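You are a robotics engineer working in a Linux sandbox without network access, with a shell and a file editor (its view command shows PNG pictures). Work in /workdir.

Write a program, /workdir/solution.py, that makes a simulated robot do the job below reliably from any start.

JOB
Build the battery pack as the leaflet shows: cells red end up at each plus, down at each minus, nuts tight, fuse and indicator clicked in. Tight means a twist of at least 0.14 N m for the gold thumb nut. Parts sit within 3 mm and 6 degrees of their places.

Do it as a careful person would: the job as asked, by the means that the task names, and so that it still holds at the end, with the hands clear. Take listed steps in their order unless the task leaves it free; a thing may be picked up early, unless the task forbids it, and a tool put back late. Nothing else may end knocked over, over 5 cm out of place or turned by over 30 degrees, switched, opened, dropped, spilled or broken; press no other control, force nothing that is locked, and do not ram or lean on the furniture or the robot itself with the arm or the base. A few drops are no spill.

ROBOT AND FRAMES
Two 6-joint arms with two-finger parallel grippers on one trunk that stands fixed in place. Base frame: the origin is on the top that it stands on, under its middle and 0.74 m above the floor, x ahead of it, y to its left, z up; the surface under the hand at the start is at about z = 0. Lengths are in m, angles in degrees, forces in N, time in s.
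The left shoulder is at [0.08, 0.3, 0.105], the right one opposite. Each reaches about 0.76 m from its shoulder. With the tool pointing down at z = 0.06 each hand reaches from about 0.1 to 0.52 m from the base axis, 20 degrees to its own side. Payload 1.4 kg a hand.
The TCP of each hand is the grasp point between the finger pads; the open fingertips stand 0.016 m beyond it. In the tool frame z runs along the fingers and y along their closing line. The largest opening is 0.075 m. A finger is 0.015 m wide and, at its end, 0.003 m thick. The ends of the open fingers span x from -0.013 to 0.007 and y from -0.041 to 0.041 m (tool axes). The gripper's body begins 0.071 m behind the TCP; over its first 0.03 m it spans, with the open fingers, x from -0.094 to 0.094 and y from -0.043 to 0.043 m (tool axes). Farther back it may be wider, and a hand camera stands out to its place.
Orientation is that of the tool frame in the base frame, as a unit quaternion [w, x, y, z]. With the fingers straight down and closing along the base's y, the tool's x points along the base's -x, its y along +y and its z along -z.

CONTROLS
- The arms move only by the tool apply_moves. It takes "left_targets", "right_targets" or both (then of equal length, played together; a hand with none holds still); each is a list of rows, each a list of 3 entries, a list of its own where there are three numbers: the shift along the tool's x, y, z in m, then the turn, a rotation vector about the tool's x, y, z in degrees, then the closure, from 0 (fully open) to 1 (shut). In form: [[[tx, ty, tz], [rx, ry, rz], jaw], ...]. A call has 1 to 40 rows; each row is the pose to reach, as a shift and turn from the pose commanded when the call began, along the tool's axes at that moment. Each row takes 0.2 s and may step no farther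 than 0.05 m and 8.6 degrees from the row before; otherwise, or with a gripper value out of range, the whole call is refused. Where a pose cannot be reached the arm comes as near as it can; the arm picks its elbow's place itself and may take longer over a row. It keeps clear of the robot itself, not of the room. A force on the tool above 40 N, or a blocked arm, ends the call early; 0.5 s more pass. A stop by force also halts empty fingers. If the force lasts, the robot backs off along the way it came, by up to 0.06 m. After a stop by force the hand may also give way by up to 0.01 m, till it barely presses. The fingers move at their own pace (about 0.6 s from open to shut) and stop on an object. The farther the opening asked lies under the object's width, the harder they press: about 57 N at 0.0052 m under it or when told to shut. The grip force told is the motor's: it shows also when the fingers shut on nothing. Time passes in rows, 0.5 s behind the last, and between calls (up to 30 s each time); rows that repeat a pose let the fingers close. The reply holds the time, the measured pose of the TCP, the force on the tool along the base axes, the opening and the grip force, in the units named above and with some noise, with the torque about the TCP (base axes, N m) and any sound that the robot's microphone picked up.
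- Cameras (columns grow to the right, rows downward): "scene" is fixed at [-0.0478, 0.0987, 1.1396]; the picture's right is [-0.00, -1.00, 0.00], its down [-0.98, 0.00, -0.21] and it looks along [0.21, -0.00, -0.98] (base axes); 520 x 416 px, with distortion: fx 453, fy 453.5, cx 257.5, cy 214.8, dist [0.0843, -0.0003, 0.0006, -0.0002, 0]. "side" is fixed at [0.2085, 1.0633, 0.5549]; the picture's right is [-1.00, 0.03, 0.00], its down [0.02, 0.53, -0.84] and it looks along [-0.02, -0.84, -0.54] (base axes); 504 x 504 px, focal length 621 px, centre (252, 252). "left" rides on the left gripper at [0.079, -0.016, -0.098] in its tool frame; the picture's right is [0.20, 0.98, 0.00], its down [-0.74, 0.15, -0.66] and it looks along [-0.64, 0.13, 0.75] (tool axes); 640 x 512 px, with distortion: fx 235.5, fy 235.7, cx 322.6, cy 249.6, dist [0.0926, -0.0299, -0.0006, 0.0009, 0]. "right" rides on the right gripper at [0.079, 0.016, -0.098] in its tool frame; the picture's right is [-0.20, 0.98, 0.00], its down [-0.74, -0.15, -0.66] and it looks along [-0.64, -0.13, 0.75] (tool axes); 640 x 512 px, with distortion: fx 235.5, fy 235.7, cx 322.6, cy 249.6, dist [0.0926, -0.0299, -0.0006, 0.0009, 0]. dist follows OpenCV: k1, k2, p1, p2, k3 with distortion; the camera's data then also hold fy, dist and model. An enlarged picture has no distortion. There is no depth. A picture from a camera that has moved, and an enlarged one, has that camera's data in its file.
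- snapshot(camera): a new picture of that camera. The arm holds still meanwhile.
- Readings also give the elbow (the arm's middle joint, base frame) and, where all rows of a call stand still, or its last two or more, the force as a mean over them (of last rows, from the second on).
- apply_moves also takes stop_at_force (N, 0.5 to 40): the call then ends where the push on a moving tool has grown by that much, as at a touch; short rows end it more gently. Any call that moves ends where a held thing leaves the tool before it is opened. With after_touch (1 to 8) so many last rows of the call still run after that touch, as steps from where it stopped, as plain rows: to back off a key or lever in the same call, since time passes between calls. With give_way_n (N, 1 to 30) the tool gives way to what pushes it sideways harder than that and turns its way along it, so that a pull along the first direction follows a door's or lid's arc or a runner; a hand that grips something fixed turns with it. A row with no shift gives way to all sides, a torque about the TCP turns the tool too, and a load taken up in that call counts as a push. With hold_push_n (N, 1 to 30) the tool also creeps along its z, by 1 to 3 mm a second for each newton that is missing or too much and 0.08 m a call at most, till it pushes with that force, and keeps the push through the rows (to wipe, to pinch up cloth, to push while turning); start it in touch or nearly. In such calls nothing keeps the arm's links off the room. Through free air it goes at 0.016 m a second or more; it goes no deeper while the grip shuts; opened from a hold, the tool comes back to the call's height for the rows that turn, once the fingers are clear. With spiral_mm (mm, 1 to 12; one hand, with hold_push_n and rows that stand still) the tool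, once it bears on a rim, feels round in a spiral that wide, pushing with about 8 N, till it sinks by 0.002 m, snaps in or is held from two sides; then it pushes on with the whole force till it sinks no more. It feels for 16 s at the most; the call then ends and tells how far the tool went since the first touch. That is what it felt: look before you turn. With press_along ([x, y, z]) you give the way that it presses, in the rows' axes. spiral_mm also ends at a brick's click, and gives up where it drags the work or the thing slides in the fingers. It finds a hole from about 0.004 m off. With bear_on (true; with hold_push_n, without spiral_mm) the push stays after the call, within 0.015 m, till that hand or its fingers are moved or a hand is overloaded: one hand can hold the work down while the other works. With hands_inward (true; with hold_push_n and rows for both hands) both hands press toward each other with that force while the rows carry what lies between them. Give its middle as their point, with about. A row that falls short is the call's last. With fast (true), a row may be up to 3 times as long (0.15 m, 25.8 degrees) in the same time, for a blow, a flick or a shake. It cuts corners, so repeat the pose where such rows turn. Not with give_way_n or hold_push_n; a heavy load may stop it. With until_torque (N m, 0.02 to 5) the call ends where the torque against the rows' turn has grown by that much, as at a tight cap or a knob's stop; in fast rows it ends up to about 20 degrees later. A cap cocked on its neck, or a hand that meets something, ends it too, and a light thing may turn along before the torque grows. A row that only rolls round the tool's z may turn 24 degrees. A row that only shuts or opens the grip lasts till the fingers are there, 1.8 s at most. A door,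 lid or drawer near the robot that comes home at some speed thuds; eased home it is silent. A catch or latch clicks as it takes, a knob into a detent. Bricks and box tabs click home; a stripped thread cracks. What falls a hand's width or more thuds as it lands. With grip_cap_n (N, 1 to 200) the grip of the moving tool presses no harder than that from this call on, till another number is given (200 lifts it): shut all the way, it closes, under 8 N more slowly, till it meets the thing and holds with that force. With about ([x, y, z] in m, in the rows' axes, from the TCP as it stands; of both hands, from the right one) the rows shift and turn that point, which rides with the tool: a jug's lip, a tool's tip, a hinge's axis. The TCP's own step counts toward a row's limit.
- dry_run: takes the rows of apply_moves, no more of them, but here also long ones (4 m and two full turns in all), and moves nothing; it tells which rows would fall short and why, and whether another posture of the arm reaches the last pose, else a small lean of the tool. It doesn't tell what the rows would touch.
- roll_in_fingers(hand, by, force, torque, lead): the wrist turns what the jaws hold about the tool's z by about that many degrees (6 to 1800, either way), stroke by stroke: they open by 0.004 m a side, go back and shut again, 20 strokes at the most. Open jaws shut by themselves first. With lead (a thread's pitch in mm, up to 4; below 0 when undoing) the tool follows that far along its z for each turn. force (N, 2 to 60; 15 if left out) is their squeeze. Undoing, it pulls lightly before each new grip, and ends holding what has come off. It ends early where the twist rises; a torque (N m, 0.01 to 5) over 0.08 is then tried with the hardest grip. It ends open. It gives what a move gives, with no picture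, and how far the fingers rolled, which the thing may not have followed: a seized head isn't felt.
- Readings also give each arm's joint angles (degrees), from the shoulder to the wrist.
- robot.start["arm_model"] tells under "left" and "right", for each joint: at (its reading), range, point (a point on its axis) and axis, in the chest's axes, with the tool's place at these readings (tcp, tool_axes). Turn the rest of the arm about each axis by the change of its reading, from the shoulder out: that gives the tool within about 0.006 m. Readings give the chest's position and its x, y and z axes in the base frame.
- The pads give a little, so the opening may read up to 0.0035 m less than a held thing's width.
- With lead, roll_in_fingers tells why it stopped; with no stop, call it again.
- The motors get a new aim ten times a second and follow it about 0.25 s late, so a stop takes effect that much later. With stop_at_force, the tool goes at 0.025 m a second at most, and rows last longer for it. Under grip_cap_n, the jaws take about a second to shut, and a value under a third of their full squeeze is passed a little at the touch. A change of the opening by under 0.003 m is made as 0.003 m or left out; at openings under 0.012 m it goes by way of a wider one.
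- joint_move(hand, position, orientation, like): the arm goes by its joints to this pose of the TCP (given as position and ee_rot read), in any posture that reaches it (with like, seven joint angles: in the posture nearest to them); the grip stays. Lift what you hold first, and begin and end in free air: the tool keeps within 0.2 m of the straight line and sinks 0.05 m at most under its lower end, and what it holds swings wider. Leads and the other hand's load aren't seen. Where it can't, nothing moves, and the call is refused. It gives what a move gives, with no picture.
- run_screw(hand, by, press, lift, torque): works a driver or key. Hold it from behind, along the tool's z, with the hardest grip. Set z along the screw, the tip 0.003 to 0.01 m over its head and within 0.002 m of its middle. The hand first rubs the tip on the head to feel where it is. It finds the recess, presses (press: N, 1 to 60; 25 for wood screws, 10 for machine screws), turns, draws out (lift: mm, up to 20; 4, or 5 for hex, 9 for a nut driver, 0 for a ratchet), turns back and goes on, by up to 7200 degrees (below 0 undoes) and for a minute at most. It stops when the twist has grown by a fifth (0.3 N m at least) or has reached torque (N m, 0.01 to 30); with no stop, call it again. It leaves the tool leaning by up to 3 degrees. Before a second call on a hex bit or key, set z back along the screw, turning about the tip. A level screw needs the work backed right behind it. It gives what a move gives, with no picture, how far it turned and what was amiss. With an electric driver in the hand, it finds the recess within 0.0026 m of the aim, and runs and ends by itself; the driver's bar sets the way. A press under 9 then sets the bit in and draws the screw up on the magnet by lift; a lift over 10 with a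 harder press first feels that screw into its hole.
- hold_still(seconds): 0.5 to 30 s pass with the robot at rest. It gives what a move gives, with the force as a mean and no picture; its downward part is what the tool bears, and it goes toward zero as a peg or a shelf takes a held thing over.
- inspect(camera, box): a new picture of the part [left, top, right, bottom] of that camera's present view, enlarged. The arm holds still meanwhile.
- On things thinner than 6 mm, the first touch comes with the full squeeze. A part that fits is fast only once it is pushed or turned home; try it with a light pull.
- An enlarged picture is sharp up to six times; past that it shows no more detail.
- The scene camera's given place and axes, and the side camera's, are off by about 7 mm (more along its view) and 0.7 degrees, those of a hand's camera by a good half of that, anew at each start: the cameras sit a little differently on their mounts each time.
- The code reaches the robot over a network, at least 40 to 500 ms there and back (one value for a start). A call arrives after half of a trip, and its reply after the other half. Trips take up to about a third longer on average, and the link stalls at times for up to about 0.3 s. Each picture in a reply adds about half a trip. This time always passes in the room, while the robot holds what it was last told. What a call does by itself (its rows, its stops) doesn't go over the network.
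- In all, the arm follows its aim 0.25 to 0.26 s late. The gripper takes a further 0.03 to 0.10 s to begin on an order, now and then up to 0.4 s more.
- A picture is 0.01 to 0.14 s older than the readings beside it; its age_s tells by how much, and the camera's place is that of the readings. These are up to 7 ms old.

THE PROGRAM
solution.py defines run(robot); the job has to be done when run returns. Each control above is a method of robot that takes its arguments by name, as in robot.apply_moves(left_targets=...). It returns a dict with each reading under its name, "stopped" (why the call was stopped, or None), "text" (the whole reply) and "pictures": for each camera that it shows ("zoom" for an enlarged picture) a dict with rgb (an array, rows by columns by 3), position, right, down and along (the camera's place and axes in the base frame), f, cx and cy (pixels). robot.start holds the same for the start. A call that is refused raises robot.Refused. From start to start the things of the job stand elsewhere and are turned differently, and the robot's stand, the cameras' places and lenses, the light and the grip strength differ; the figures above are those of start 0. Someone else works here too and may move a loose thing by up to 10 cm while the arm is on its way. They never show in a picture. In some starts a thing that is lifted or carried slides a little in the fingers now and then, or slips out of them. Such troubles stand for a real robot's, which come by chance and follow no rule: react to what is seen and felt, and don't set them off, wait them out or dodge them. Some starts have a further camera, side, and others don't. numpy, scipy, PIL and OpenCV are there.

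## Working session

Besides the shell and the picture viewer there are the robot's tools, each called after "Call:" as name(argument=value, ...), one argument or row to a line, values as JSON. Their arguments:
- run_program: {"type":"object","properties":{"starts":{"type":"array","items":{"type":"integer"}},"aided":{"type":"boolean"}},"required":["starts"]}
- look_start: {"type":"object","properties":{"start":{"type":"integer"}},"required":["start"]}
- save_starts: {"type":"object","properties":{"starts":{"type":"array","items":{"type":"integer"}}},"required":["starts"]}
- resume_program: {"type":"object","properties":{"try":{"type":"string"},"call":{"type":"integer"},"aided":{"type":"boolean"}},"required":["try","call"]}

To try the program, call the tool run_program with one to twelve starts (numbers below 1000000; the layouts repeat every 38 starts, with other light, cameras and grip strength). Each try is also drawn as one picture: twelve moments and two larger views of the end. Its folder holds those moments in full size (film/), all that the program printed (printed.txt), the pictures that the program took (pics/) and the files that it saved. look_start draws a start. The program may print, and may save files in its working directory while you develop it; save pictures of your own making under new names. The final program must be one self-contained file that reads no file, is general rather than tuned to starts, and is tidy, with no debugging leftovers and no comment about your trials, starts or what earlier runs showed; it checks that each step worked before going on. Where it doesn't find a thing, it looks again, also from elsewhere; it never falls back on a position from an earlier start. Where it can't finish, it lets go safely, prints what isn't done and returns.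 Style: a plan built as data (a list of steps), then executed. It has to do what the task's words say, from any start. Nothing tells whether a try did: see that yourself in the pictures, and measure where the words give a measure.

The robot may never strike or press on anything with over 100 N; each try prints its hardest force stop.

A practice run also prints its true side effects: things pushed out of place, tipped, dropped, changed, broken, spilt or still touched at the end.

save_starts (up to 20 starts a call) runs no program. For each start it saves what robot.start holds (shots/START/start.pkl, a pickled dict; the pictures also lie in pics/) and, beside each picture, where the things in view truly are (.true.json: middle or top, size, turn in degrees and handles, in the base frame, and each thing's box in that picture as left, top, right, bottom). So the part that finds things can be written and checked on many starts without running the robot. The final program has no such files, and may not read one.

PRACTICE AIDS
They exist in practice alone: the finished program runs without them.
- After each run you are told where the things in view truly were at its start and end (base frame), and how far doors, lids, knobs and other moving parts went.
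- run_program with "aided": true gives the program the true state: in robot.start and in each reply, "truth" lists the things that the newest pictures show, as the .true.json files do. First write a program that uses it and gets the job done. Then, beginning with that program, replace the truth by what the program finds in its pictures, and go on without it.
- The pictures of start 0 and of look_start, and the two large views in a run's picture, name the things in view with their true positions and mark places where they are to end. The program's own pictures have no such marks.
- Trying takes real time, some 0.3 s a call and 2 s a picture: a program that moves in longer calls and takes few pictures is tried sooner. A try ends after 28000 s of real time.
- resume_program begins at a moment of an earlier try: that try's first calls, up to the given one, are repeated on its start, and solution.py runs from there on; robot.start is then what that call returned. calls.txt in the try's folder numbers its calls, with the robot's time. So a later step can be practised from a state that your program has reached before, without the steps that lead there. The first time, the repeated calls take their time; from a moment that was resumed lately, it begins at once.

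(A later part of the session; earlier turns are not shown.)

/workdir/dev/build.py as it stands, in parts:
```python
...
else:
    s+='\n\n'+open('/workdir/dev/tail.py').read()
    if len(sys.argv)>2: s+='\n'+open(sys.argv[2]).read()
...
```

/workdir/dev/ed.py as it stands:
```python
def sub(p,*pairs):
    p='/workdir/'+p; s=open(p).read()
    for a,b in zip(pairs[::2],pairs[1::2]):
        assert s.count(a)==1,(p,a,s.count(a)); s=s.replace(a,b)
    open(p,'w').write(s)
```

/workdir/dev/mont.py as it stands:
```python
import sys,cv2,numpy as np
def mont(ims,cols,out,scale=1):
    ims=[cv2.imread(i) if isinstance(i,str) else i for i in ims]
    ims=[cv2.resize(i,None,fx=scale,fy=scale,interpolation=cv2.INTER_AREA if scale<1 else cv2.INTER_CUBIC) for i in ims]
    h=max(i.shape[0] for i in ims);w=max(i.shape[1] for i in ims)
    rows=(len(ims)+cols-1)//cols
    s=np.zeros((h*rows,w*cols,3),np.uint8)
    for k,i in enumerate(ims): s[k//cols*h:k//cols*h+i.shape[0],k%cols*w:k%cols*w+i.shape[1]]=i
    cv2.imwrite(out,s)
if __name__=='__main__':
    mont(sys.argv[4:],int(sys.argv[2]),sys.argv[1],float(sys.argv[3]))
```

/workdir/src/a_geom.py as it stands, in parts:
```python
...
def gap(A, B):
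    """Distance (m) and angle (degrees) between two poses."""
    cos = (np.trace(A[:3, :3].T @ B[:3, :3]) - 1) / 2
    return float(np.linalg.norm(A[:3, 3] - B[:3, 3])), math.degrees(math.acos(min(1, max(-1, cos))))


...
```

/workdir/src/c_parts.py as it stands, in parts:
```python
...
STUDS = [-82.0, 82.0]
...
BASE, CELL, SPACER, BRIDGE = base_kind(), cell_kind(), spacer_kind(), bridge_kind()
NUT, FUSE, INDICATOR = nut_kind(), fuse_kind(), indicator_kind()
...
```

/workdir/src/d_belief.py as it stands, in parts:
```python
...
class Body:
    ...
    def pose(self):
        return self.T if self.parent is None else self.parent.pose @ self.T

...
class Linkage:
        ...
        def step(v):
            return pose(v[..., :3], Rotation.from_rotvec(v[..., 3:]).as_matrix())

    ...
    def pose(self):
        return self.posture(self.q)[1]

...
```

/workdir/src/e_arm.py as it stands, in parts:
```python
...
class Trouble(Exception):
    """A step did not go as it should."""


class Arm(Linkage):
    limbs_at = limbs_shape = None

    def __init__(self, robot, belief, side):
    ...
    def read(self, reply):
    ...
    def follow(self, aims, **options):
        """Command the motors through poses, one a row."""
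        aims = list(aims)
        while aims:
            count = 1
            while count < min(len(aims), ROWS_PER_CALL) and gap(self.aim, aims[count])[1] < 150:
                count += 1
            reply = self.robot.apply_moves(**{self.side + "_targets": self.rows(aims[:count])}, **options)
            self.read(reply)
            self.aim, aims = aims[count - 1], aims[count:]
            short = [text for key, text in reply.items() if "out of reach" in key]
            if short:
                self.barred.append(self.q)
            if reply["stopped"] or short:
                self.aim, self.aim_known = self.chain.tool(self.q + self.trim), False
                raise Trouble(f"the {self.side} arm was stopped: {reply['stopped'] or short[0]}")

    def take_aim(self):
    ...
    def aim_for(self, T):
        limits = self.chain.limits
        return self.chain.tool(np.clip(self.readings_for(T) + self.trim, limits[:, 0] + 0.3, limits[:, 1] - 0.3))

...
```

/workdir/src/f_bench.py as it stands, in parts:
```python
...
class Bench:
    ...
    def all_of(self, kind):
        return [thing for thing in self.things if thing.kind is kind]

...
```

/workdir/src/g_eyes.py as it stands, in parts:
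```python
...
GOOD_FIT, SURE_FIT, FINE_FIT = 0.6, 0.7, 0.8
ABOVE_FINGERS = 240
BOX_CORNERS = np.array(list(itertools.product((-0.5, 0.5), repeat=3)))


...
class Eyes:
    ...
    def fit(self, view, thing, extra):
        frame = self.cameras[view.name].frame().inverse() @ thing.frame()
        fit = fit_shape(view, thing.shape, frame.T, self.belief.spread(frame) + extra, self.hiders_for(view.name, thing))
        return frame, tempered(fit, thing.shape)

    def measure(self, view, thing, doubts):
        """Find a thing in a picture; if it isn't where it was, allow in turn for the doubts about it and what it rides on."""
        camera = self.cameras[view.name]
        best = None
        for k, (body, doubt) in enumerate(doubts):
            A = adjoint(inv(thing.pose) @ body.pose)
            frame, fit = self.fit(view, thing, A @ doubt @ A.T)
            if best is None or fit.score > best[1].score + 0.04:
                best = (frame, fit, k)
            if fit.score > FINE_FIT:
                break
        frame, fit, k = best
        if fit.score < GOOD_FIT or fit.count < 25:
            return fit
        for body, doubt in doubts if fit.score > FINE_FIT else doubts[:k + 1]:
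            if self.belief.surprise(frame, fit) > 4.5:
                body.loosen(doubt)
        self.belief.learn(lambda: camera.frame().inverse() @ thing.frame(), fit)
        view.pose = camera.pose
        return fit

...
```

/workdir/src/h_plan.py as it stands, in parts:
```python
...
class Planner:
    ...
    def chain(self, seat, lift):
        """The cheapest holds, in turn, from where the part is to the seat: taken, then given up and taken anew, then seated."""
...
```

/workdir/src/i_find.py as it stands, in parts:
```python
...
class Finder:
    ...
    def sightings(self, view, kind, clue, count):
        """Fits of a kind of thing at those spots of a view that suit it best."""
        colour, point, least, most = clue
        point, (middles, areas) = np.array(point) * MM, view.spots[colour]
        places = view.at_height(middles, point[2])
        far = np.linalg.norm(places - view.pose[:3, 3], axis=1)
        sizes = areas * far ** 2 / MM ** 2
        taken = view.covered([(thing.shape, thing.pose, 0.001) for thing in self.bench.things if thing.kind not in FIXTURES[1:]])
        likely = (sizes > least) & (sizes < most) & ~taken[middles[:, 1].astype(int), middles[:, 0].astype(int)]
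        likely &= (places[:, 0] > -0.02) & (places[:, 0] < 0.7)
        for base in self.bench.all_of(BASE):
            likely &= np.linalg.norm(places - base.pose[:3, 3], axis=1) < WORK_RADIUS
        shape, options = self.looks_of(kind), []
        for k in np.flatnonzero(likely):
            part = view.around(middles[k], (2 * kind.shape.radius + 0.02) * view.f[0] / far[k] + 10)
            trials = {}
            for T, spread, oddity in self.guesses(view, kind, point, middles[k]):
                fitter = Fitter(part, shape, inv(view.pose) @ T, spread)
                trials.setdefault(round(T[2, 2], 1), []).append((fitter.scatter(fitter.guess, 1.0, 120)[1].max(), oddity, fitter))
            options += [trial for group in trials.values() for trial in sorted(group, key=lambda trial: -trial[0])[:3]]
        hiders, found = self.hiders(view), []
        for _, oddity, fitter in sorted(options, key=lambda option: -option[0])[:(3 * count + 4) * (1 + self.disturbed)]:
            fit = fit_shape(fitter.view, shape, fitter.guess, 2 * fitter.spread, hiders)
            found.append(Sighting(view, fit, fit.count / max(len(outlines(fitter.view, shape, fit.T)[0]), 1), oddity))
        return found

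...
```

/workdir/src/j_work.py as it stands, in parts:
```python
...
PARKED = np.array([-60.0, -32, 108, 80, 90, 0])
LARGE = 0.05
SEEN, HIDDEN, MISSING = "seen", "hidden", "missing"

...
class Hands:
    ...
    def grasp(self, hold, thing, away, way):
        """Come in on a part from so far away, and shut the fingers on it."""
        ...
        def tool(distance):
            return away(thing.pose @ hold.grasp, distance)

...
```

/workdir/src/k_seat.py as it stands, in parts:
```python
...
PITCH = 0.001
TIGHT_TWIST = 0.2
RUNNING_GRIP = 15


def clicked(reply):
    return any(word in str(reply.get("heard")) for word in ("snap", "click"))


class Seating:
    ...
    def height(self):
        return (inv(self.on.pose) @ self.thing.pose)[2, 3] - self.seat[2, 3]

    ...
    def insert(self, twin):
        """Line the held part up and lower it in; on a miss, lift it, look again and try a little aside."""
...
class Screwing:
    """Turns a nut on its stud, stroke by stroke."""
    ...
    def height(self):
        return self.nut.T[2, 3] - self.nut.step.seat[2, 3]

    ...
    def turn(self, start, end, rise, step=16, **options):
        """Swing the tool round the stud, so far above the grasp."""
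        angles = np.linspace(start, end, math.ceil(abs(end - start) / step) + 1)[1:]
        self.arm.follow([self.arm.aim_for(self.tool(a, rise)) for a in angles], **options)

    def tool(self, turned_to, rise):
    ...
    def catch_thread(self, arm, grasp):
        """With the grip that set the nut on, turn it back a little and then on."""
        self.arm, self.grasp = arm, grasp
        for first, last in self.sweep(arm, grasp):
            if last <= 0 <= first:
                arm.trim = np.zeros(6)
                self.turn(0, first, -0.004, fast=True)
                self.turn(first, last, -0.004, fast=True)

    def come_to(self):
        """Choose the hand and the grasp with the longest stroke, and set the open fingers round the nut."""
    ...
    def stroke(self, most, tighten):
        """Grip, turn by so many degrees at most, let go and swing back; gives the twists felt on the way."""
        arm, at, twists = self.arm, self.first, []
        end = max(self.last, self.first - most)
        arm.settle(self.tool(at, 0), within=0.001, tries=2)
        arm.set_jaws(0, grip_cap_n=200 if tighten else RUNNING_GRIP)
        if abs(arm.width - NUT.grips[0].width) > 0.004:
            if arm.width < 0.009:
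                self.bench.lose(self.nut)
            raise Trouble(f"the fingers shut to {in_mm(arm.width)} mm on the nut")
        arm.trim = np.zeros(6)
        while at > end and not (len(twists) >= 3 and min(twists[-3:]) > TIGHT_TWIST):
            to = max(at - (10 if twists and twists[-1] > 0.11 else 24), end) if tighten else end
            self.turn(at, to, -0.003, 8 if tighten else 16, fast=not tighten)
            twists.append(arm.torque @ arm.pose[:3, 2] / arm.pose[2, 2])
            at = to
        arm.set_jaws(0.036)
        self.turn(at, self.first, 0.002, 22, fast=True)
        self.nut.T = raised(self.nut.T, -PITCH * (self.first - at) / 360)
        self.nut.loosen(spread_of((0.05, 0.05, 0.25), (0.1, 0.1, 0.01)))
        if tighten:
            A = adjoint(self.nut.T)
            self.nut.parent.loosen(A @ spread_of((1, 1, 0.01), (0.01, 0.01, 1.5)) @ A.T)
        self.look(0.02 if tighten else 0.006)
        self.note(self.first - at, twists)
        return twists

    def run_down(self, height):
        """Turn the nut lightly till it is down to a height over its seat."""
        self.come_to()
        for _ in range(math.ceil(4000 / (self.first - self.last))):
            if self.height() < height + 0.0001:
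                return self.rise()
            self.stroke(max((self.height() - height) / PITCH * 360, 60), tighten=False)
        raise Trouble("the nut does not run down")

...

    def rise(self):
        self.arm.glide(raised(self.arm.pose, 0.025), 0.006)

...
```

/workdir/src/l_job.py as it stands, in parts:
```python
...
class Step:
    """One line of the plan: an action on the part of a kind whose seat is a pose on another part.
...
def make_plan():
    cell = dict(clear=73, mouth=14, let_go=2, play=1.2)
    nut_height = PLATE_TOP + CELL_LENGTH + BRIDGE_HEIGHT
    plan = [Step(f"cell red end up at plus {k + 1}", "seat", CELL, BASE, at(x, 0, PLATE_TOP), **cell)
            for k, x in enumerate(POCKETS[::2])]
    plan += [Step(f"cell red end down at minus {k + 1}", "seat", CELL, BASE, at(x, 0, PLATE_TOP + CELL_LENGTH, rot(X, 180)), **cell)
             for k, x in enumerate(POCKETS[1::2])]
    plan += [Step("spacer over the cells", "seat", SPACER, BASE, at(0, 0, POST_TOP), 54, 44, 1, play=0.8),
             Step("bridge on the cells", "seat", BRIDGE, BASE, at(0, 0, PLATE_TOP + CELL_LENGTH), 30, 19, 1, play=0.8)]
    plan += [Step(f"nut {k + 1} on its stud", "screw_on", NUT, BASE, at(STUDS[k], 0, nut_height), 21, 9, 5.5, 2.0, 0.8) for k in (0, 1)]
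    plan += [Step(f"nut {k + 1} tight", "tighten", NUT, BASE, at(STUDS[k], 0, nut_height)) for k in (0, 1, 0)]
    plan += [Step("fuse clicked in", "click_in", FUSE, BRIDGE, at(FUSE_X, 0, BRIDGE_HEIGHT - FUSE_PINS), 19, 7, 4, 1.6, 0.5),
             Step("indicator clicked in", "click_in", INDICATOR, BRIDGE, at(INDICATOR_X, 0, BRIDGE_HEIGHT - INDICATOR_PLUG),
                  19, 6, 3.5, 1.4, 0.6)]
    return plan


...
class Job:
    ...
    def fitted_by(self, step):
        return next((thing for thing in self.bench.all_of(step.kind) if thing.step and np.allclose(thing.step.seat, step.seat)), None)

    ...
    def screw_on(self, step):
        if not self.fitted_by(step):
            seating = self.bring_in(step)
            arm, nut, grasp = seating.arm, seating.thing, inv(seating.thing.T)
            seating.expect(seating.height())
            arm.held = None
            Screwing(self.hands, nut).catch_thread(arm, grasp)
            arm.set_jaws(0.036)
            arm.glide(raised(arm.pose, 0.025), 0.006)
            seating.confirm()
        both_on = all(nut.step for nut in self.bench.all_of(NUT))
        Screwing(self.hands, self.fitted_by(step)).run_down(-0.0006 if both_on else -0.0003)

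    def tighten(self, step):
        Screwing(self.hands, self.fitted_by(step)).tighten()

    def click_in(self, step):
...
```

```bash
cd /workdir && cat > /tmp/e.py <<'E'
import sys; sys.path.insert(0,'/workdir/dev')
from ed import sub
sub('src/e_arm.py','''    """A step did not go as it should."""
''','''    """A step did not go as it should."""


class Slipped(Trouble):
    """What the fingers held has left them."""
''','''                self.aim, self.aim_known = self.chain.tool(self.q + self.trim), False
                raise Trouble(f"the {self.side} arm was stopped: {reply['stopped'] or short[0]}")
''','''                self.aim, self.aim_known = self.chain.tool(self.q + self.trim * bool(short)), False
                why = reply["stopped"] or short[0]
                raise (Slipped if "left the tool" in why else Trouble)(f"the {self.side} arm was stopped: {why}")
''')
sub('src/i_find.py','''        likely = (sizes > least) & (sizes < most) & ~taken''','''        squarely = (places - view.pose[:3, 3]) @ view.pose[:3, 2] / far
        likely = (sizes > least) & (sizes * squarely ** 3 < most) & ~taken''')
sub('src/g_eyes.py','''            if fit.score > FINE_FIT:
                break
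''','''            if fit.score > FINE_FIT or thing.shape.radius > LARGE and fit.count < 120:
                break
''','''ABOVE_FINGERS = 240
''','''ABOVE_FINGERS = 240
LARGE = 0.05
''')
sub('src/j_work.py','LARGE = 0.05\n','')
sub('src/k_seat.py','''RUNNING_GRIP = 15
''','''RUNNING_GRIP = 15
NEARLY_DOWN, DOWN_AT_MOST = 0.0003, 0.0015
''','''def clicked(reply):''','''def tight(twists):
    return len(twists) >= 3 and min(twists[-3:]) > TIGHT_TWIST


def clicked(reply):''','''        """Swing the tool round the stud, so far above the grasp."""
        angles = np.linspace(start, end, math.ceil(abs(end - start) / step) + 1)[1:]
        self.arm.follow([self.arm.aim_for(self.tool(a, rise)) for a in angles], **options)
''','''        """Swing the tool round the stud, so far above the grasp; gives the angle reached, less if the fingers slip off."""
        angles = np.linspace(start, end, math.ceil(abs(end - start) / step) + 1)[1:]
        try:
            self.arm.follow([self.arm.aim_for(self.tool(a, rise)) for a in angles], **options)
        except Slipped:
            return min(np.linspace(start, end, 60)[:-1], key=lambda a: gap(self.tool(a, rise), self.arm.pose)[1])
        return end
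''','''                self.turn(0, first, -0.004, fast=True)
                self.turn(first, last, -0.004, fast=True)
''','''                if self.turn(0, first, -0.004, fast=True) == first:
                    self.turn(first, last, -0.004, fast=True)
''','''        while at > end and not (len(twists) >= 3 and min(twists[-3:]) > TIGHT_TWIST):
            to = max(at - (10 if twists and twists[-1] > 0.11 else 24), end) if tighten else end
            self.turn(at, to, -0.003, 8 if tighten else 16, fast=not tighten)
            twists.append(arm.torque @ arm.pose[:3, 2] / arm.pose[2, 2])
            at = to
''','''        while at == to > end and not tight(twists):
            to = max(at - (8 if twists and twists[-1] > 0.11 else 24), end) if tighten else end
            at = self.turn(at, to, -0.003, 8 if tighten else 16, fast=not tighten)
            twists.append(arm.torque @ arm.pose[:3, 2] / arm.pose[2, 2])
''','''        arm, at, twists = self.arm, self.first, []
''','''        arm, at, to, twists = self.arm, self.first, self.first, []
''')
s=open('src/k_seat.py').read()
a=s.index('    def run_down(self'); b=s.index('    def rise(self')
s=s[:a]+'''    def run_down(self):
        """Turn the nut lightly till it is nearly down, or sinks no more."""
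        self.come_to()
        heights, span = [self.height()], math.ceil(600 / (self.first - self.last))
        while heights[-1] > NEARLY_DOWN + 0.0002 and not (len(heights) > span and heights[-1 - span] - heights[-1] < 0.0003):
            self.stroke((heights[-1] - NEARLY_DOWN) / PITCH * 360, tighten=False)
            heights.append(self.height())
        self.rise()
        if heights[-1] > DOWN_AT_MOST:
            raise Trouble("the nut does not run down")

    def tighten(self):
        """Give the nut up to half a turn with the full grip; True if the twist stays high and the nut is down."""
        self.come_to()
        twists = []
        for done in np.arange(0, 160, self.first - self.last):
            if not tight(twists):
                twists += self.stroke(180 - done, tighten=True)
        self.rise()
        return tight(twists) and self.height() < DOWN_AT_MOST

'''+s[b:]
open('src/k_seat.py','w').write(s)
sub('src/l_job.py','''    plan += [Step(f"nut {k + 1} tight", "tighten", NUT, BASE, at(STUDS[k], 0, nut_height)) for k in (0, 1, 0)]
    plan += [Step("fuse clicked in"''','''    plan += [Step("both nuts tight", "tighten", NUT, BASE, None),
             Step("fuse clicked in"''','''        both_on = all(nut.step for nut in self.bench.all_of(NUT))
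        Screwing(self.hands, self.fitted_by(step)).run_down(-0.0006 if both_on else -0.0003)

    def tighten(self, step):
        Screwing(self.hands, self.fitted_by(step)).tighten()
''','''        Screwing(self.hands, self.fitted_by(step)).run_down()

    def tighten(self, step):
        """Tighten the nuts by turns, so that the bridge stays level, till neither gives."""
        nuts, firm = [nut for nut in self.bench.all_of(step.kind) if nut.step], []
        if len(nuts) < 2:
            raise Trouble("a nut is not on its stud")
        for nut in nuts[::-1] * 7:
            firm.append(Screwing(self.hands, nut).tighten())
            if firm[-2:] == [True, True]:
                return
        raise Trouble("the nuts do not come tight")
''')
E
python3 /tmp/e.py && python3 dev/build.py && sed -n '/def stroke/,/def run_down/p' src/k_seat.py; cat dev/build.py
```

```text
2790 lines
    def stroke(self, most, tighten):
        """Grip, turn by so many degrees at most, let go and swing back; gives the twists felt on the way."""
        arm, at, to, twists = self.arm, self.first, self.first, []
        end = max(self.last, self.first - most)
        arm.settle(self.tool(at, 0), within=0.001, tries=2)
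        arm.set_jaws(0, grip_cap_n=200 if tighten else RUNNING_GRIP)
        if abs(arm.width - NUT.grips[0].width) > 0.004:
            if arm.width < 0.009:
                self.bench.lose(self.nut)
            raise Trouble(f"the fingers shut to {in_mm(arm.width)} mm on the nut")
        arm.trim = np.zeros(6)
        while at == to > end and not tight(twists):
            to = max(at - (8 if twists and twists[-1] > 0.11 else 24), end) if tighten else end
            at = self.turn(at, to, -0.003, 8 if tighten else 16, fast=not tighten)
            twists.append(arm.torque @ arm.pose[:3, 2] / arm.pose[2, 2])
        arm.set_jaws(0.036)
        self.turn(at, self.first, 0.002, 22, fast=True)
        self.nut.T = raised(self.nut.T, -PITCH * (self.first - at) / 360)
        self.nut.loosen(spread_of((0.05, 0.05, 0.25), (0.1, 0.1, 0.01)))
        if tighten:
            A = adjoint(self.nut.T)
            self.nut.parent.loosen(A @ spread_of((1, 1, 0.01), (0.01, 0.01, 1.5)) @ A.T)
        self.look(0.02 if tighten else 0.006)
        self.note(self.first - at, twists)
        return twists

    def run_down(self):
"""python3 dev/build.py [dev|clean] -> solution.py"""
import glob,re,sys
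mode=sys.argv[1] if len(sys.argv)>1 else 'dev'
head='''"""Builds the six-cell battery pack as its leaflet shows.

The plan (make_plan) is a list of steps, which Job carries out. Things are found in wide views by colour and outline;
one Kalman filter then keeps their poses together with the faults of the arms and cameras, and is corrected by a close
look at every stage. Holds, changes of hand and routes are planned clear of all that is known to be on the bench.
"""
import copy
import heapq
import itertools
import math
from functools import lru_cache

import cv2
import numpy as np
from scipy import ndimage
from scipy.linalg import block_diag
from scipy.spatial import ConvexHull
from scipy.spatial.transform import Rotation
'''
body=[]
for p in sorted(glob.glob('/workdir/src/[a-z]_*.py')):
    s=open(p).read(); s=s[s.index('# ---'):]; body.append(s.rstrip()+'\n')
s=head+'\n'+'\n\n'.join(body)
if mode=='clean':
    s=re.sub(r'\n    def note\(self, \*_\):\n        pass\n','',s)
    s=re.sub(r'\n *self\.note\(.*\)(?=\n)','',s)
    s=s.replace('\n\nSeating.note = Screwing.note\n','').replace('        self.tried = tried\n','').replace('        self.total = best[0]\n','')
    assert 'note' not in s
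else:
    s+='\n\n'+open('/workdir/dev/tail.py').read()
    if len(sys.argv)>2: s+='\n'+open(sys.argv[2]).read()
open('/workdir/solution.py','w').write(s); compile(s,'solution.py','exec'); print(len(s.split('\n')),'lines')
```

Call:
run_program(
  starts=[22,3],
)

```text
start 22: the program ran to its end; ended at 1405 s after 957 calls; force stops 0; side effects: none; picture: runs/037_start22/film.png
truly, at the start (base frame, m): pack base middle [0.2, 0.068, 0.046], turned -156.0 degrees; lithium cell middle [0.351, -0.099, 0.037], turned -92.0 degrees; lithium cell middle [0.349, -0.151, 0.037], turned -92.0 degrees; lithium cell middle [0.348, -0.203, 0.037], turned -92.0 degrees; lithium cell middle [0.405, -0.1, 0.037], turned -92.0 degrees; lithium cell middle [0.403, -0.152, 0.037], turned -92.0 degrees; lithium cell middle [0.205, -0.129, 0.033], turned 101.0 degrees; spacer frame middle [0.291, 0.252, 0.02], turned -98.0 degrees; contact bridge middle [0.36, 0.242, 0.021], turned -98.0 degrees; gold thumb nut middle [0.128, -0.128, 0.007], turned 31.0 degrees; gold thumb nut middle [0.275, -0.136, 0.007], turned -71.0 degrees; plug-in fuse middle [0.12, 0.209, 0.005], turned -30.0 degrees; charge indicator middle [0.177, 0.19, 0.008], turned -83.0 degrees; frame rest middle [0.326, 0.247, 0.008], turned -98.0 degrees; cell block middle [0.376, -0.152, 0.008], turned -92.0 degrees; fuse holder middle [0.205, 0.275, 0.005], turned -90.0 degrees
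truly, at the end (base frame, m): pack base middle [0.183, 0.113, 0.046], turned -152.0 degrees; lithium cell middle [0.194, 0.119, 0.04], turned -49.0 degrees; lithium cell middle [0.153, 0.096, 0.04], turned 71.0 degrees; lithium cell middle [0.133, 0.085, 0.04], turned -164.0 degrees; lithium cell middle [0.214, 0.129, 0.04], turned 1.0 degrees; lithium cell middle [0.174, 0.107, 0.04], turned 107.0 degrees; lithium cell middle [0.234, 0.14, 0.04], turned -157.0 degrees; spacer frame middle [0.183, 0.113, 0.052], turned 28.0 degrees; contact bridge middle [0.184, 0.113, 0.078], turned -152.0 degrees; gold thumb nut middle [0.256, 0.152, 0.089], turned 144.0 degrees; gold thumb nut middle [0.111, 0.074, 0.089], turned -12.0 degrees; plug-in fuse middle [0.215, 0.13, 0.088], turned -152.0 degrees; charge indicator middle [0.158, 0.098, 0.087], turned -152.0 degrees; keypad board middle [0.24, -0.585, 0.027], turned -90.0 degrees; fuse holder middle [0.205, 0.275, 0.005], turned -90.0 degrees; plate rest middle [0.28, -0.585, 0.009], turned -90.0 degrees
fuse clicked in: the fuse was moved to where it can be gripped
fuse clicked in: the left arm was stopped: row 4 (row 4: the arm would meet the robot's body; short by 0.003 m and 1.0 degrees)
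fuse clicked in: the left arm was stopped: row 2 (row 2: the arm would meet the robot's body; short by 0.006 m and 0.0 degrees)
fuse clicked in: the left arm was stopped: stopped in row 2 (left hand): the arm was blocked; the commanded pose is now the measured one
fuse clicked in: the fingers shut to 0 mm on the fuse
fuse clicked in: the base is not where it was
fuse clicked in: the left arm was stopped: row 1 (row 1: the arm would meet the robot's body; short by 0.003 m and 0.0 degrees)
indicator clicked in: the indicator is not where it was
indicator clicked in: the indicator is not where it was
indicator clicked in: the indicator has not clicked in
END calls 957 t 1404.7 real 1120

start 3: the program ran to its end; ended at 446 s after 340 calls; force stops 0; side effects: none; picture: runs/037_start3/film.png
truly, at the start (base frame, m): pack base middle [0.301, 0.452, 0.046], turned -28.0 degrees; lithium cell middle [0.316, 0.317, 0.037], turned -79.0 degrees; lithium cell middle [0.327, 0.266, 0.037], turned -79.0 degrees; lithium cell middle [0.337, 0.215, 0.037], turned -79.0 degrees; lithium cell middle [0.369, 0.327, 0.037], turned -79.0 degrees; lithium cell middle [0.379, 0.276, 0.037], turned -79.0 degrees; lithium cell middle [0.39, 0.225, 0.037], turned -79.0 degrees; spacer frame middle [0.316, 0.742, 0.02], turned -84.0 degrees; contact bridge middle [0.386, 0.75, 0.021], turned -84.0 degrees; gold thumb nut middle [0.224, 0.33, 0.007], turned -104.0 degrees; gold thumb nut middle [0.226, 0.126, 0.007], turned 67.0 degrees; plug-in fuse middle [0.138, 0.683, 0.005], turned 108.0 degrees; charge indicator middle [0.1, 0.603, 0.008], turned -108.0 degrees; cell block middle [0.353, 0.271, 0.008], turned -79.0 degrees; switch plate middle [0.37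, -0.185, 0.021], turned -90.0 degrees; plate rest middle [0.33, -0.185, 0.009], turned -90.0 degrees
truly, at the end (base frame, m): pack base middle [0.301, 0.452, 0.046], turned -28.0 degrees; lithium cell middle [0.25, 0.479, 0.041], turned -62.0 degrees; lithium cell middle [0.332, 0.436, 0.041], turned -152.0 degrees; lithium cell middle [0.311, 0.447, 0.041], turned 21.0 degrees; lithium cell middle [0.291, 0.458, 0.041], turned 13.0 degrees; lithium cell middle [0.27, 0.469, 0.041], turned 66.0 degrees; lithium cell middle [0.352, 0.425, 0.041], turned -110.0 degrees; spacer frame middle [0.316, 0.742, 0.02], turned -84.0 degrees; contact bridge middle [0.386, 0.75, 0.021], turned -84.0 degrees; gold thumb nut middle [0.224, 0.33, 0.007], turned -104.0 degrees; gold thumb nut middle [0.226, 0.126, 0.007], turned 67.0 degrees; plug-in fuse middle [0.138, 0.683, 0.005], turned 108.0 degrees; charge indicator middle [0.1, 0.603, 0.008], turned -108.0 degrees; frame rest middle [0.351, 0.746, 0.008], turned -84.0 degrees; fuse holder middle [0.255, 0.675, 0.005], turned -90.0 degrees; keypad case middle [0.33, -0.43, 0.011], turned -90.0 degrees
spacer over the cells: the spacer is not where it was
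spacer over the cells: row 1 steps farther than a row can; nothing moved
spacer over the cells: row 1 steps farther than a row can; nothing moved
spacer over the cells: row 1 steps farther than a row can; nothing moved
spacer over the cells: row 1 steps farther than a row can; nothing moved
spacer over the cells: row 1 steps farther than a row can; nothing moved
spacer over the cells: row 1 steps farther than a row can; nothing moved
spacer over the cells: row 1 steps farther than a row can; nothing moved
gave up: row 1 steps farther than a row can; nothing moved
not done: spacer over the cells; bridge on the cells; nut 1 on its stud; nut 2 on its stud; both nuts tight; fuse clicked in; indicator clicked in
the hands could not be cleared: row 1 steps farther than a row can; nothing moved
END calls 332 t 445.6 real 264
```

```bash
cd /workdir && grep -n "STEP 8" runs/037_start22/log.txt; awk '/STEP 11/{f=1} f' runs/037_start22/log.txt | cut -c1-200 | grep -v creep; echo; awk '/STEP 6/{f=1} f' runs/037_start3/log.txt | cut -c1-220 | head -30
```

```text
219:c333 t478 STEP 8 nut 1 on its stud real 306
c628 t921 STEP 11 fuse clicked in real 657
c630 t924   find fuse orange left 0.93@0.13,0.22 0.82@0.27,0.20 0.75@0.11,0.20 0.74@0.11,0.20
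c630 t924   found ['fuse'] missing []
c630 t924   plan fuse [127.12 222.73   5.67] L+89@12_L-55@17 11.8 8s
c632 t935     look l fus 0.95/121 d1.2 a0.5
c635 t938     look l fus 0.98/122 d0.2 a0.4
c638 t943     gripped w 23.5 F 15
c639 t945   plan fuse [125.87 223.24  35.9 ] L+89@11_L-55@17 11.6 2s
c645 t956 >>> fuse clicked in: the fuse was moved to where it can be gripped
c651 t964   find fuse orange left 1.00@0.22,0.40 0.90@0.28,0.30 0.87@0.30,0.33 0.70@0.23,0.37
c651 t964   found ['fuse'] missing []
c651 t964   plan fuse [220.68 397.15   4.9 ] L-62@17 2.9 0s
c653 t970     look l fus 0.98/124 d1.7 a0.2
c656 t972     look l fus 0.98/125 d0.2 a0.0
c658 t975     gripped w 24.9 F 53
c660 t977     look l fus 1.00/87 d0.5 a0.5
c660 t977   plan fuse [218.02 398.06  34.92] L+62@16 2.7 0s
c662 t982     look l fus 0.82/83 d0.2 a1.3
c663 t982     look l fus 0.91/28 d0.0 a0.1; bas 0.85/172 d1.0 a0.1; bri 0.86/170 d0.1 a0.1; nut 0.86/18 d0.0 a0.0
c669 t988     look l fus 0.88/65 d0.0 a0.6; bas 0.98/48 d0.3 a0.0; bri 0.90/247 d0.1 a0.1; nut 0.90/38 d0.1 a0.0
c669 t988     doubt 12.9 0.53 F [0.8 0.4 1.3]
c672 t996     look r fus 0.84/39 d0.9 a0.5; bas 0.92/308 d0.7 a0.1; bri 0.97/237 d0.3 a0.1; nut 0.95/40 d0.2 a0.1
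c673 t996     look r fus 0.82/54 d0.1 a0.7; bas 0.88/49 d0.0 a0.0; bri 0.98/277 d0.1 a0.0; nut 0.84/58 d0.1 a0.0
c688 t1013     look r fus 0.85/42 d1.5 a0.4; bas 0.84/54 d0.1 a0.0; bri 0.97/257 d0.2 a0.0; nut 0.86/62 d0.1 a0.0
c688 t1013     seen 4.7 1.08 F [ 0.2 -0.2  4.8]
c689 t1015     press 1.0 6.00 F [-0.5  1.5  6.2]
c690 t1017     press 2.9 10.00 F [-0.3  0.9 10. ]
c691 t1020     press 6.4 13.00 F [-0.5  1.7 13.1]
c692 t1021    !! apply_moves {'left hand out of reach, approached as far as the arm can': "row 4 (row 4: the arm would meet the robot's body; short by 0.003 m and 1.0 degrees)", 'heard': 'snap'} None
c692 t1021 >>> fuse clicked in: the left arm was stopped: row 4 (row 4: the arm would meet the robot's body; short by 0.003 m and 1.0 degrees)
c696 t1026    !! apply_moves {'left hand out of reach, approached as far as the arm can': "row 2 (row 2: the arm would meet the robot's body; short by 0.006 m and 0.0 degrees)"} None
c696 t1026 >>> fuse clicked in: the left arm was stopped: row 2 (row 2: the arm would meet the robot's body; short by 0.006 m and 0.0 degrees)
c700 t1030    !! apply_moves {'left hand out of reach, approached as far as the arm can': "row 1 (row 1: the arm would meet the robot's body; short by 0.005 m and 0.0 degrees)"} stopped in row 2 (left
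c700 t1030 >>> fuse clicked in: the left arm was stopped: stopped in row 2 (left hand): the arm was blocked; the commanded pose is now the measured one
c706 t1038   plan fuse [211.59 137.13  82.32] L+61@16~R-47@18 11.2 3s
c709 t1049    !! joint_move {'heard': 'pop'} None
c711 t1054     look l fus 0.79/79 d0.2 a1.4
c713 t1058     look r fus 0.85/104 d2.3 a8.0
c714 t1058     look r fus 0.83/88 d0.1 a0.9
c717 t1062     look r fus 0.80/90 d0.2 a0.2
c724 t1071 >>> fuse clicked in: the fingers shut to 0 mm on the fuse
c728 t1076   plan fuse [166.44  -6.62 118.48] L+51@16 2.8 0s
c731 t1086     look l fus 0.97/81 d2.7 a2.1
c732 t1086     look l fus 1.00/33 d0.1 a0.2; bas 0.23/240 d0.0 a0.0; bri 0.57/171 d0.0 a0.0; spa 0.10/157 d0.0 a0.0; cel 0.00/28 d0.0 a0.0; cel 0.00/30 d0.0 a0.0; cel 0.00/30 d0.0 a0.0; nut 0.03/38 d0
c732 t1086 >>> fuse clicked in: the base is not where it was
c745 t1097   find base dark scene 0.96@0.18,0.12 0.76@0.18,0.12 0.75@0.18,0.12 0.11@0.31,0.72
c745 t1097   found ['base'] missing []
c745 t1097   plan fuse [146.73 453.95 185.6 ] L+52@17 3.2 0s
c747 t1113     look l fus 0.91/83 d0.2 a0.5
c748 t1113     look l fus 1.00/32 d0.0 a0.1; bas 0.78/309 d0.7 a0.1; bri 0.97/181 d0.1 a0.1; nut 0.81/28 d0.1 a0.1
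c751 t1118    !! apply_moves {'left hand out of reach, approached as far as the arm can': "row 1 (row 1: the arm would meet the robot's body; short by 0.003 m and 0.0 degrees)"} None
c752 t1119 >>> fuse clicked in: the left arm was stopped: row 1 (row 1: the arm would meet the robot's body; short by 0.003 m and 0.0 degrees)
c758 t1127   plan fuse [218.62 132.66 157.49] L+52@17_R-55@17 9.9 2s
c761 t1134     look l fus 0.99/85 d0.8 a0.7
c767 t1141     look l fus 0.98/122 d0.5 a0.1
c767 t1141   plan fuse [ 139.84 -116.43    3.94] R-55@17 3.4 1s
c770 t1150     look r fus 0.99/124 d2.2 a0.3
c774 t1154     look r fus 0.99/123 d0.7 a0.1
c777 t1158     gripped w 24.9 F 53
c779 t1160     look r fus 0.93/83 d0.7 a0.2
c779 t1160   plan fuse [ 137.79 -117.14   33.74] R+55@16 2.2 0s
c781 t1165     look r fus 0.80/85 d0.2 a0.5
c782 t1165     look r fus 0.93/37 d0.0 a0.1; bas 0.84/227 d1.0 a0.1; bri 0.89/181 d0.2 a0.1; nut 0.97/20 d0.0 a0.0
c790 t1173     look r fus 0.86/62 d0.0 a0.2; bas 0.92/102 d0.3 a0.1; bri 0.91/254 d0.3 a0.1; nut 0.87/36 d0.2 a0.1
c790 t1173     doubt 15.5 0.59 F [-0.2 -0.8  0. ]
c792 t1178     look l fus 0.92/47 d0.8 a0.1; bas 0.85/565 d0.3 a0.0; bri 0.98/264 d0.1 a0.1; nut 0.85/47 d0.2 a0.0
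c793 t1178     look l fus 0.80/81 d0.1 a0.4; bas 0.00/0 d0.0 a0.0; bri 0.95/311 d0.1 a0.1; nut 0.77/82 d0.1 a0.0
c804 t1190     look l fus 0.97/60 d1.9 a1.4; bas 0.47/20 d0.0 a0.0; bri 0.95/270 d0.1 a0.1; nut 0.78/82 d0.0 a0.0
c804 t1190     seen 6.4 0.96 F [ 1.3 -1.8  4.2]
c808 t1195     look r fus 0.83/62 d1.9 a0.5; bas 0.97/93 d0.4 a0.1; bri 0.92/248 d0.2 a0.0; nut 0.84/36 d0.1 a0.1
c808 t1195     doubt 15.9 0.58 F [ 0.3 -0.9 -0.1]
c817 t1205     look l fus 1.00/58 d0.7 a0.9; bas 0.54/21 d0.0 a0.0; bri 0.95/271 d0.1 a0.1; nut 0.79/82 d0.1 a0.0
c817 t1205     seen 5.6 1.08 F [-0.2  1.9  3.8]
c821 t1210     look r fus 0.84/65 d0.1 a0.9; bas 0.95/106 d0.1 a0.0; bri 0.93/248 d0.2 a0.0; nut 0.89/36 d0.0 a0.1
c821 t1210     doubt 14.6 0.48 F [0.2 0.5 0.3]
c834 t1225     look l fus 1.00/57 d0.2 a0.2; bas 0.51/17 d0.0 a0.0; bri 0.94/271 d0.1 a0.0; nut 0.78/83 d0.0 a0.0
c834 t1225     seen 4.9 0.45 F [0.7 1.3 3.5]
c835 t1227     press 1.0 6.00 F [0.1 0.7 5.1]
c836 t1230     press 3.0 10.00 F [-0.3  0.6  9.9]
c837 t1232     press 5.2 13.00 F [-0.1  2.1 12.5]
c838 t1234    !! apply_moves {'heard': 'snap'} None
c838 t1234     press 9.1 16.00 F [-0.3  2.  15.9]
c842 t1243     look l fus 0.99/58 d0.4 a0.3; bas 0.48/24 d0.0 a0.0; bri 0.95/277 d0.1 a0.0; nut 0.79/83 d0.0 a0.0
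c842 t1243     home 0.2 0.32 F [ 0.5  1.2 -0.4]
c842 t1243 >>> done: fuse clicked in
c842 t1243 STEP 12 indicator clicked in real 968
c846 t1252   found [] missing ['indicator']
c846 t1252 >>> indicator clicked in: the indicator is not where it was
c860 t1261   find indicator blue scene 0.98@0.18,0.19 0.98@0.18,0.19 0.83@0.18,0.20 0.82@0.18,0.20
c860 t1261   found ['indicator'] missing []
c863 t1272   found [] missing ['indicator']
c863 t1272 >>> indicator clicked in: the indicator is not where it was
c878 t1282   find indicator blue scene 0.98@0.18,0.19 0.98@0.18,0.19 0.84@0.18,0.20 0.84@0.18,0.20
c878 t1282   found ['indicator'] missing []
c880 t1291   find indicator blue left 1.00@0.18,0.20 1.00@0.18,0.20 0.95@0.18,0.19 0.80@0.17,0.19
c880 t1291   found ['indicator'] missing []
c880 t1291   plan indicator [182.97 195.39  -0.42] L-15@13 2.0 0s
c882 t1300     look l ind 1.00/223 d1.1 a0.6
c885 t1302     look l ind 0.99/216 d0.3 a0.1
c887 t1306     gripped w 35.0 F 53
c889 t1308     look l ind 0.99/160 d1.2 a0.6
c889 t1308   plan indicator [181.31 196.93  29.27] L-16@12 2.8 0s
c891 t1312     look l ind 0.90/165 d0.1 a0.3
c892 t1312     look l ind 0.84/113 d0.1 a0.2; bas 0.96/439 d0.6 a0.1; bri 1.00/183 d0.2 a0.0; nut 0.84/45 d0.1 a0.0
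c900 t1320     look l ind 0.81/147 d0.1 a0.3; bas 0.64/150 d0.2 a0.0; bri 0.99/182 d0.3 a0.0; nut 0.00/0 d0.0 a0.0
c900 t1320     doubt 14.1 0.33 F [ 1.1 -0.5  0.6]
c903 t1328     look r ind 0.93/53 d3.0 a7.6; bas 0.71/387 d1.3 a0.2; bri 0.96/192 d0.6 a0.1; nut 0.93/38 d0.2 a0.1
c904 t1328     look r ind 0.87/88 d0.3 a2.9; bas 0.99/76 d0.1 a0.1; bri 0.97/231 d0.1 a0.0; nut 0.00/0 d0.0 a0.0
c911 t1338     look r ind 0.93/126 d3.2 a11.3; bas 0.96/87 d0.1 a0.0; bri 0.96/198 d0.0 a0.0; nut 0.00/0 d0.0 a0.0
c911 t1338     seen 6.3 4.16 F [ 0.2 -0.9  3.8]
c915 t1342     look l ind 0.85/147 d1.6 a0.6; bas 0.68/142 d0.1 a0.0; bri 0.98/186 d0.2 a0.0; nut 0.00/0 d0.0 a0.0
c915 t1342     doubt 14.8 0.29 F [ 0.3 -0.4  0.3]
c922 t1350     look r ind 0.81/95 d0.6 a1.1; bas 0.94/89 d0.0 a0.0; bri 1.00/180 d0.1 a0.0; nut 0.00/0 d0.0 a0.0
c922 t1350     seen 0.5 0.27 F [ 0.  -0.7  2.6]
c923 t1352     press 0.2 6.00 F [-0.5  0.3  7.9]
c924 t1354     press 0.1 10.00 F [-0.1 -1.   9.7]
c925 t1355     press 0.6 13.00 F [ 0.1  0.7 12.5]
c926 t1356     press 0.9 16.00 F [ 0.5  0.4 15.7]
c927 t1358     press 1.7 19.00 F [ 1.1  0.  18.2]
c928 t1359     press 3.2 22.00 F [-0.9  0.9 21.4]
c932 t1365     look r ind 0.86/131 d1.0 a0.1; bas 0.96/88 d0.0 a0.0; bri 0.99/184 d0.1 a0.0; nut 0.00/0 d0.0 a0.0
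c932 t1365     home 1.1 0.28 F [ 0.2 -0.5 -2.1]
c932 t1365 >>> indicator clicked in: the indicator has not clicked in
c940 t1380     look l ind 1.00/122 d0.2 a0.1; bas 0.99/330 d0.4 a0.1; bri 0.99/157 d0.2 a0.1; nut 0.00/0 d0.0 a0.0
c945 t1387     press 0.2 6.00 F [ 0.3 -0.5  7.5]
c946 t1388     press 0.5 12.00 F [ 0.7 -0.3 11.9]
c947 t1390     press 0.9 16.00 F [ 0.9 -0.3 16.4]
c948 t1391    !! apply_moves {'heard': 'snap'} None
c948 t1391     press 1.9 20.00 F [ 0.1  0.7 19.1]
c952 t1396     look l ind 1.00/121 d0.4 a0.2; bas 0.99/334 d0.3 a0.1; bri 0.99/155 d0.1 a0.0; nut 0.00/0 d0.0 a0.0
c952 t1396     home -0.1 0.07 F [-0.1  1.4 -0.6]
c952 t1396 >>> done: indicator clicked in
c957 t1405 END real 1120

c298 t404 STEP 6 spacer over the cells real 250
c298 t404   plan spacer [307.75 744.74  15.94] L-15@0 0.9 1s
c300 t410     look l spa 0.00/0 d0.0 a0.0
c300 t410 >>> spacer over the cells: the spacer is not where it was
c304 t415 >>> spacer over the cells: row 1 steps farther than a row can; nothing moved
c308 t420 >>> spacer over the cells: row 1 steps farther than a row can; nothing moved
c312 t424 >>> spacer over the cells: row 1 steps farther than a row can; nothing moved
c316 t428 >>> spacer over the cells: row 1 steps farther than a row can; nothing moved
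c320 t433 >>> spacer over the cells: row 1 steps farther than a row can; nothing moved
c324 t437 >>> spacer over the cells: row 1 steps farther than a row can; nothing moved
c328 t441 >>> spacer over the cells: row 1 steps farther than a row can; nothing moved
c328 t441 >>> gave up: row 1 steps farther than a row can; nothing moved
c328 t441 >>> not done: spacer over the cells; bridge on the cells; nut 1 on its stud; nut 2 on its stud; both nuts tight; fuse clicked in; indicator clicked in
c332 t446 >>> the hands could not be cleared: row 1 steps farther than a row can; nothing moved
c332 t446 END real 264
```

```bash
cd /workdir && python3 dev/mont.py view/m.png 3 0.8 runs/037_start3/v0300.jpg runs/037_start22/f0846.jpg runs/037_start22/f0863.jpg; sed -n 296,312p runs/037_start3/calls.txt; ls runs/037_start3/film; sed -n '/^class Chain/,$p' src/a_geom.py
```

```text
296 402.4 s apply_moves
297 404.3 s apply_moves
298 404.5 s inspect
299 410.4 s apply_moves
300 410.6 s inspect
301 411.9 s hold_still
302 412.9 s apply_moves
303 414.1 s hold_still
304 415.2 s apply_moves
305 416.6 s hold_still
306 417.5 s apply_moves
307 418.6 s hold_still
308 419.7 s apply_moves
309 421.1 s hold_still
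310 422.0 s apply_moves
311 423.1 s hold_still
312 424.0 s apply_moves
00_0s.png
01_34s.png
02_54s.png
03_77s.png
04_99s.png
05_127s.png
06_152s.png
07_198s.png
08_249s.png
09_310s.png
10_365s.png
11_446s.png
class Chain:
    """One arm's six joints (degrees), measured out from the robot's arm model."""

    def __init__(self, model, chest):
        keep = [0, 1, 3, 4, 5, 6]
        points = np.array(model["point"], float)[keep]
        axes = np.array([unit(model["axis"][j]) for j in keep])
        tcp = np.array(model["tcp"], float)
        self.limits = np.array(model["range"], float)[keep]
        square = [0, 0, 90, 90, 90, 0]
        for j, k in enumerate(keep):
            R = rot(axes[j], square[j] - model["at"][k])
            points[j + 1:] = points[j] + (points[j + 1:] - points[j]) @ R.T
            axes[j + 1:] = axes[j + 1:] @ R.T
            tcp = points[j] + R @ (tcp - points[j])
        points, tcp = points + chest, tcp + chest
        self.foot = np.r_[points[0, :2], 0]
        self.sense = np.sign([axes[0, 2], axes[4, 0], axes[5, 2]])
        self.shoulder = np.array([points[1, 0] - points[0, 0], points[1, 2]])
        fore = points[3] - points[2]
        self.lengths = np.array([points[2, 2] - points[1, 2], math.hypot(fore[0], fore[2]),
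                                 points[3, 2] - points[4, 2]])
        self.crook = math.degrees(math.atan2(fore[0], fore[2])) - 90
        self.wrist = np.array([tcp[0] - points[5, 0], 0, tcp[2] - points[4, 2]])

    def links(self, q):
        """The shoulder, elbow, wrist and wrist centre, and the tool's pose."""
        q = np.asarray(q, float)
        swing = rot(Z, self.sense[0] * q[..., 0])
        pitch = np.cumsum(q[..., 1:4], -1)
        a = np.radians(pitch + [0, self.crook, 0])
        steps = self.lengths[:, None] * np.stack([np.sin(a), np.cos(a)], -1)
        plane = self.shoulder + np.cumsum(np.concatenate([0 * steps[..., :1, :], steps], -2), -2)
        joints = plane[..., :1] * swing[..., None, :, 0] + plane[..., 1:] * Z + self.foot
        R = (swing @ rot(Y, pitch[..., 2] - 180) @ rot(X, self.sense[1] * (q[..., 4] - 90))
             @ rot(Z, self.sense[2] * q[..., 5]))
        return joints, pose(joints[..., 3, :] + R @ self.wrist, R @ DOWN)

    def tool(self, q):
        return self.links(q)[1]

    def solve(self, T):
        """The elbow-up joint angles for tool poses, whatever the limits (too far gives a wild elbow)."""
        R = T[..., :3, :3] @ DOWN
        centre = T[..., :3, 3] - R @ self.wrist - self.foot
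        swing = np.degrees(np.arctan2(centre[..., 1], centre[..., 0]))
        M = rot(Z, -swing) @ R
        pitch = (np.degrees(np.arctan2(M[..., 0, 2], M[..., 2, 2])) + 250) % 360 - 70
        side = -np.degrees(np.arcsin(np.clip(M[..., 1, 2], -1, 1)))
        roll = np.degrees(np.arctan2(M[..., 1, 0], M[..., 1, 1]))
        upper, fore, neck = self.lengths
        r = np.hypot(centre[..., 0], centre[..., 1]) - neck * np.sin(np.radians(pitch)) - self.shoulder[0]
        h = centre[..., 2] - neck * np.cos(np.radians(pitch)) - self.shoulder[1]
        cos = (r * r + h * h - upper ** 2 - fore ** 2) / (2 * upper * fore)
        bend = np.arccos(np.clip(cos, -1, 1))
        lift = np.degrees(np.arctan2(r, h) - np.arctan2(fore * np.sin(bend), upper + fore * np.cos(bend)))
        elbow = np.degrees(bend) - self.crook
        return np.stack([self.sense[0] * swing, lift, np.where(cos < 0.97, elbow, -90), pitch - lift - elbow,
                         90 + self.sense[1] * side, self.sense[2] * roll], -1)

    def room(self, q):
        """Degrees to the nearest joint limit (below zero: beyond it); a straight wrist counts as one."""
        room = np.minimum(q - self.limits[:, 0], self.limits[:, 1] - q)
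        return (room - [0, 0, 0, 0, 12, 0]).min(-1)

    def loads(self, q):
        """Roughly the torques (N m) that the arm's weight puts on its joints."""
        joints, T = self.links(q)
        swing = rot(Z, self.sense[0] * q[..., 0])
        hand = T[..., :3, 3] + T[..., :3, :3] @ [-0.02, 0, -0.09]
        out = lambda p: ((p - self.foot) * swing[..., 0]).sum(-1)
        r = [out(joints[..., k, :]) for k in range(4)] + [out(hand)]
        moment = np.cross(hand - joints[..., 3, :], -9.0 * Z)
        side_axis = (swing @ rot(Y, q[..., 1:4].sum(-1) - 180))[..., 0] * self.sense[1]
        wrist = 4.0 * (r[3] - r[2]) + 9.0 * (r[4] - r[2])
        elbow = wrist + 22.0 * (r[2] - r[1])
        return np.stack([0 * wrist, elbow + 34.0 * (r[1] - r[0]), elbow, wrist, (moment * side_axis).sum(-1),
                         -(moment * T[..., :3, 2]).sum(-1) * self.sense[2]], -1)
```

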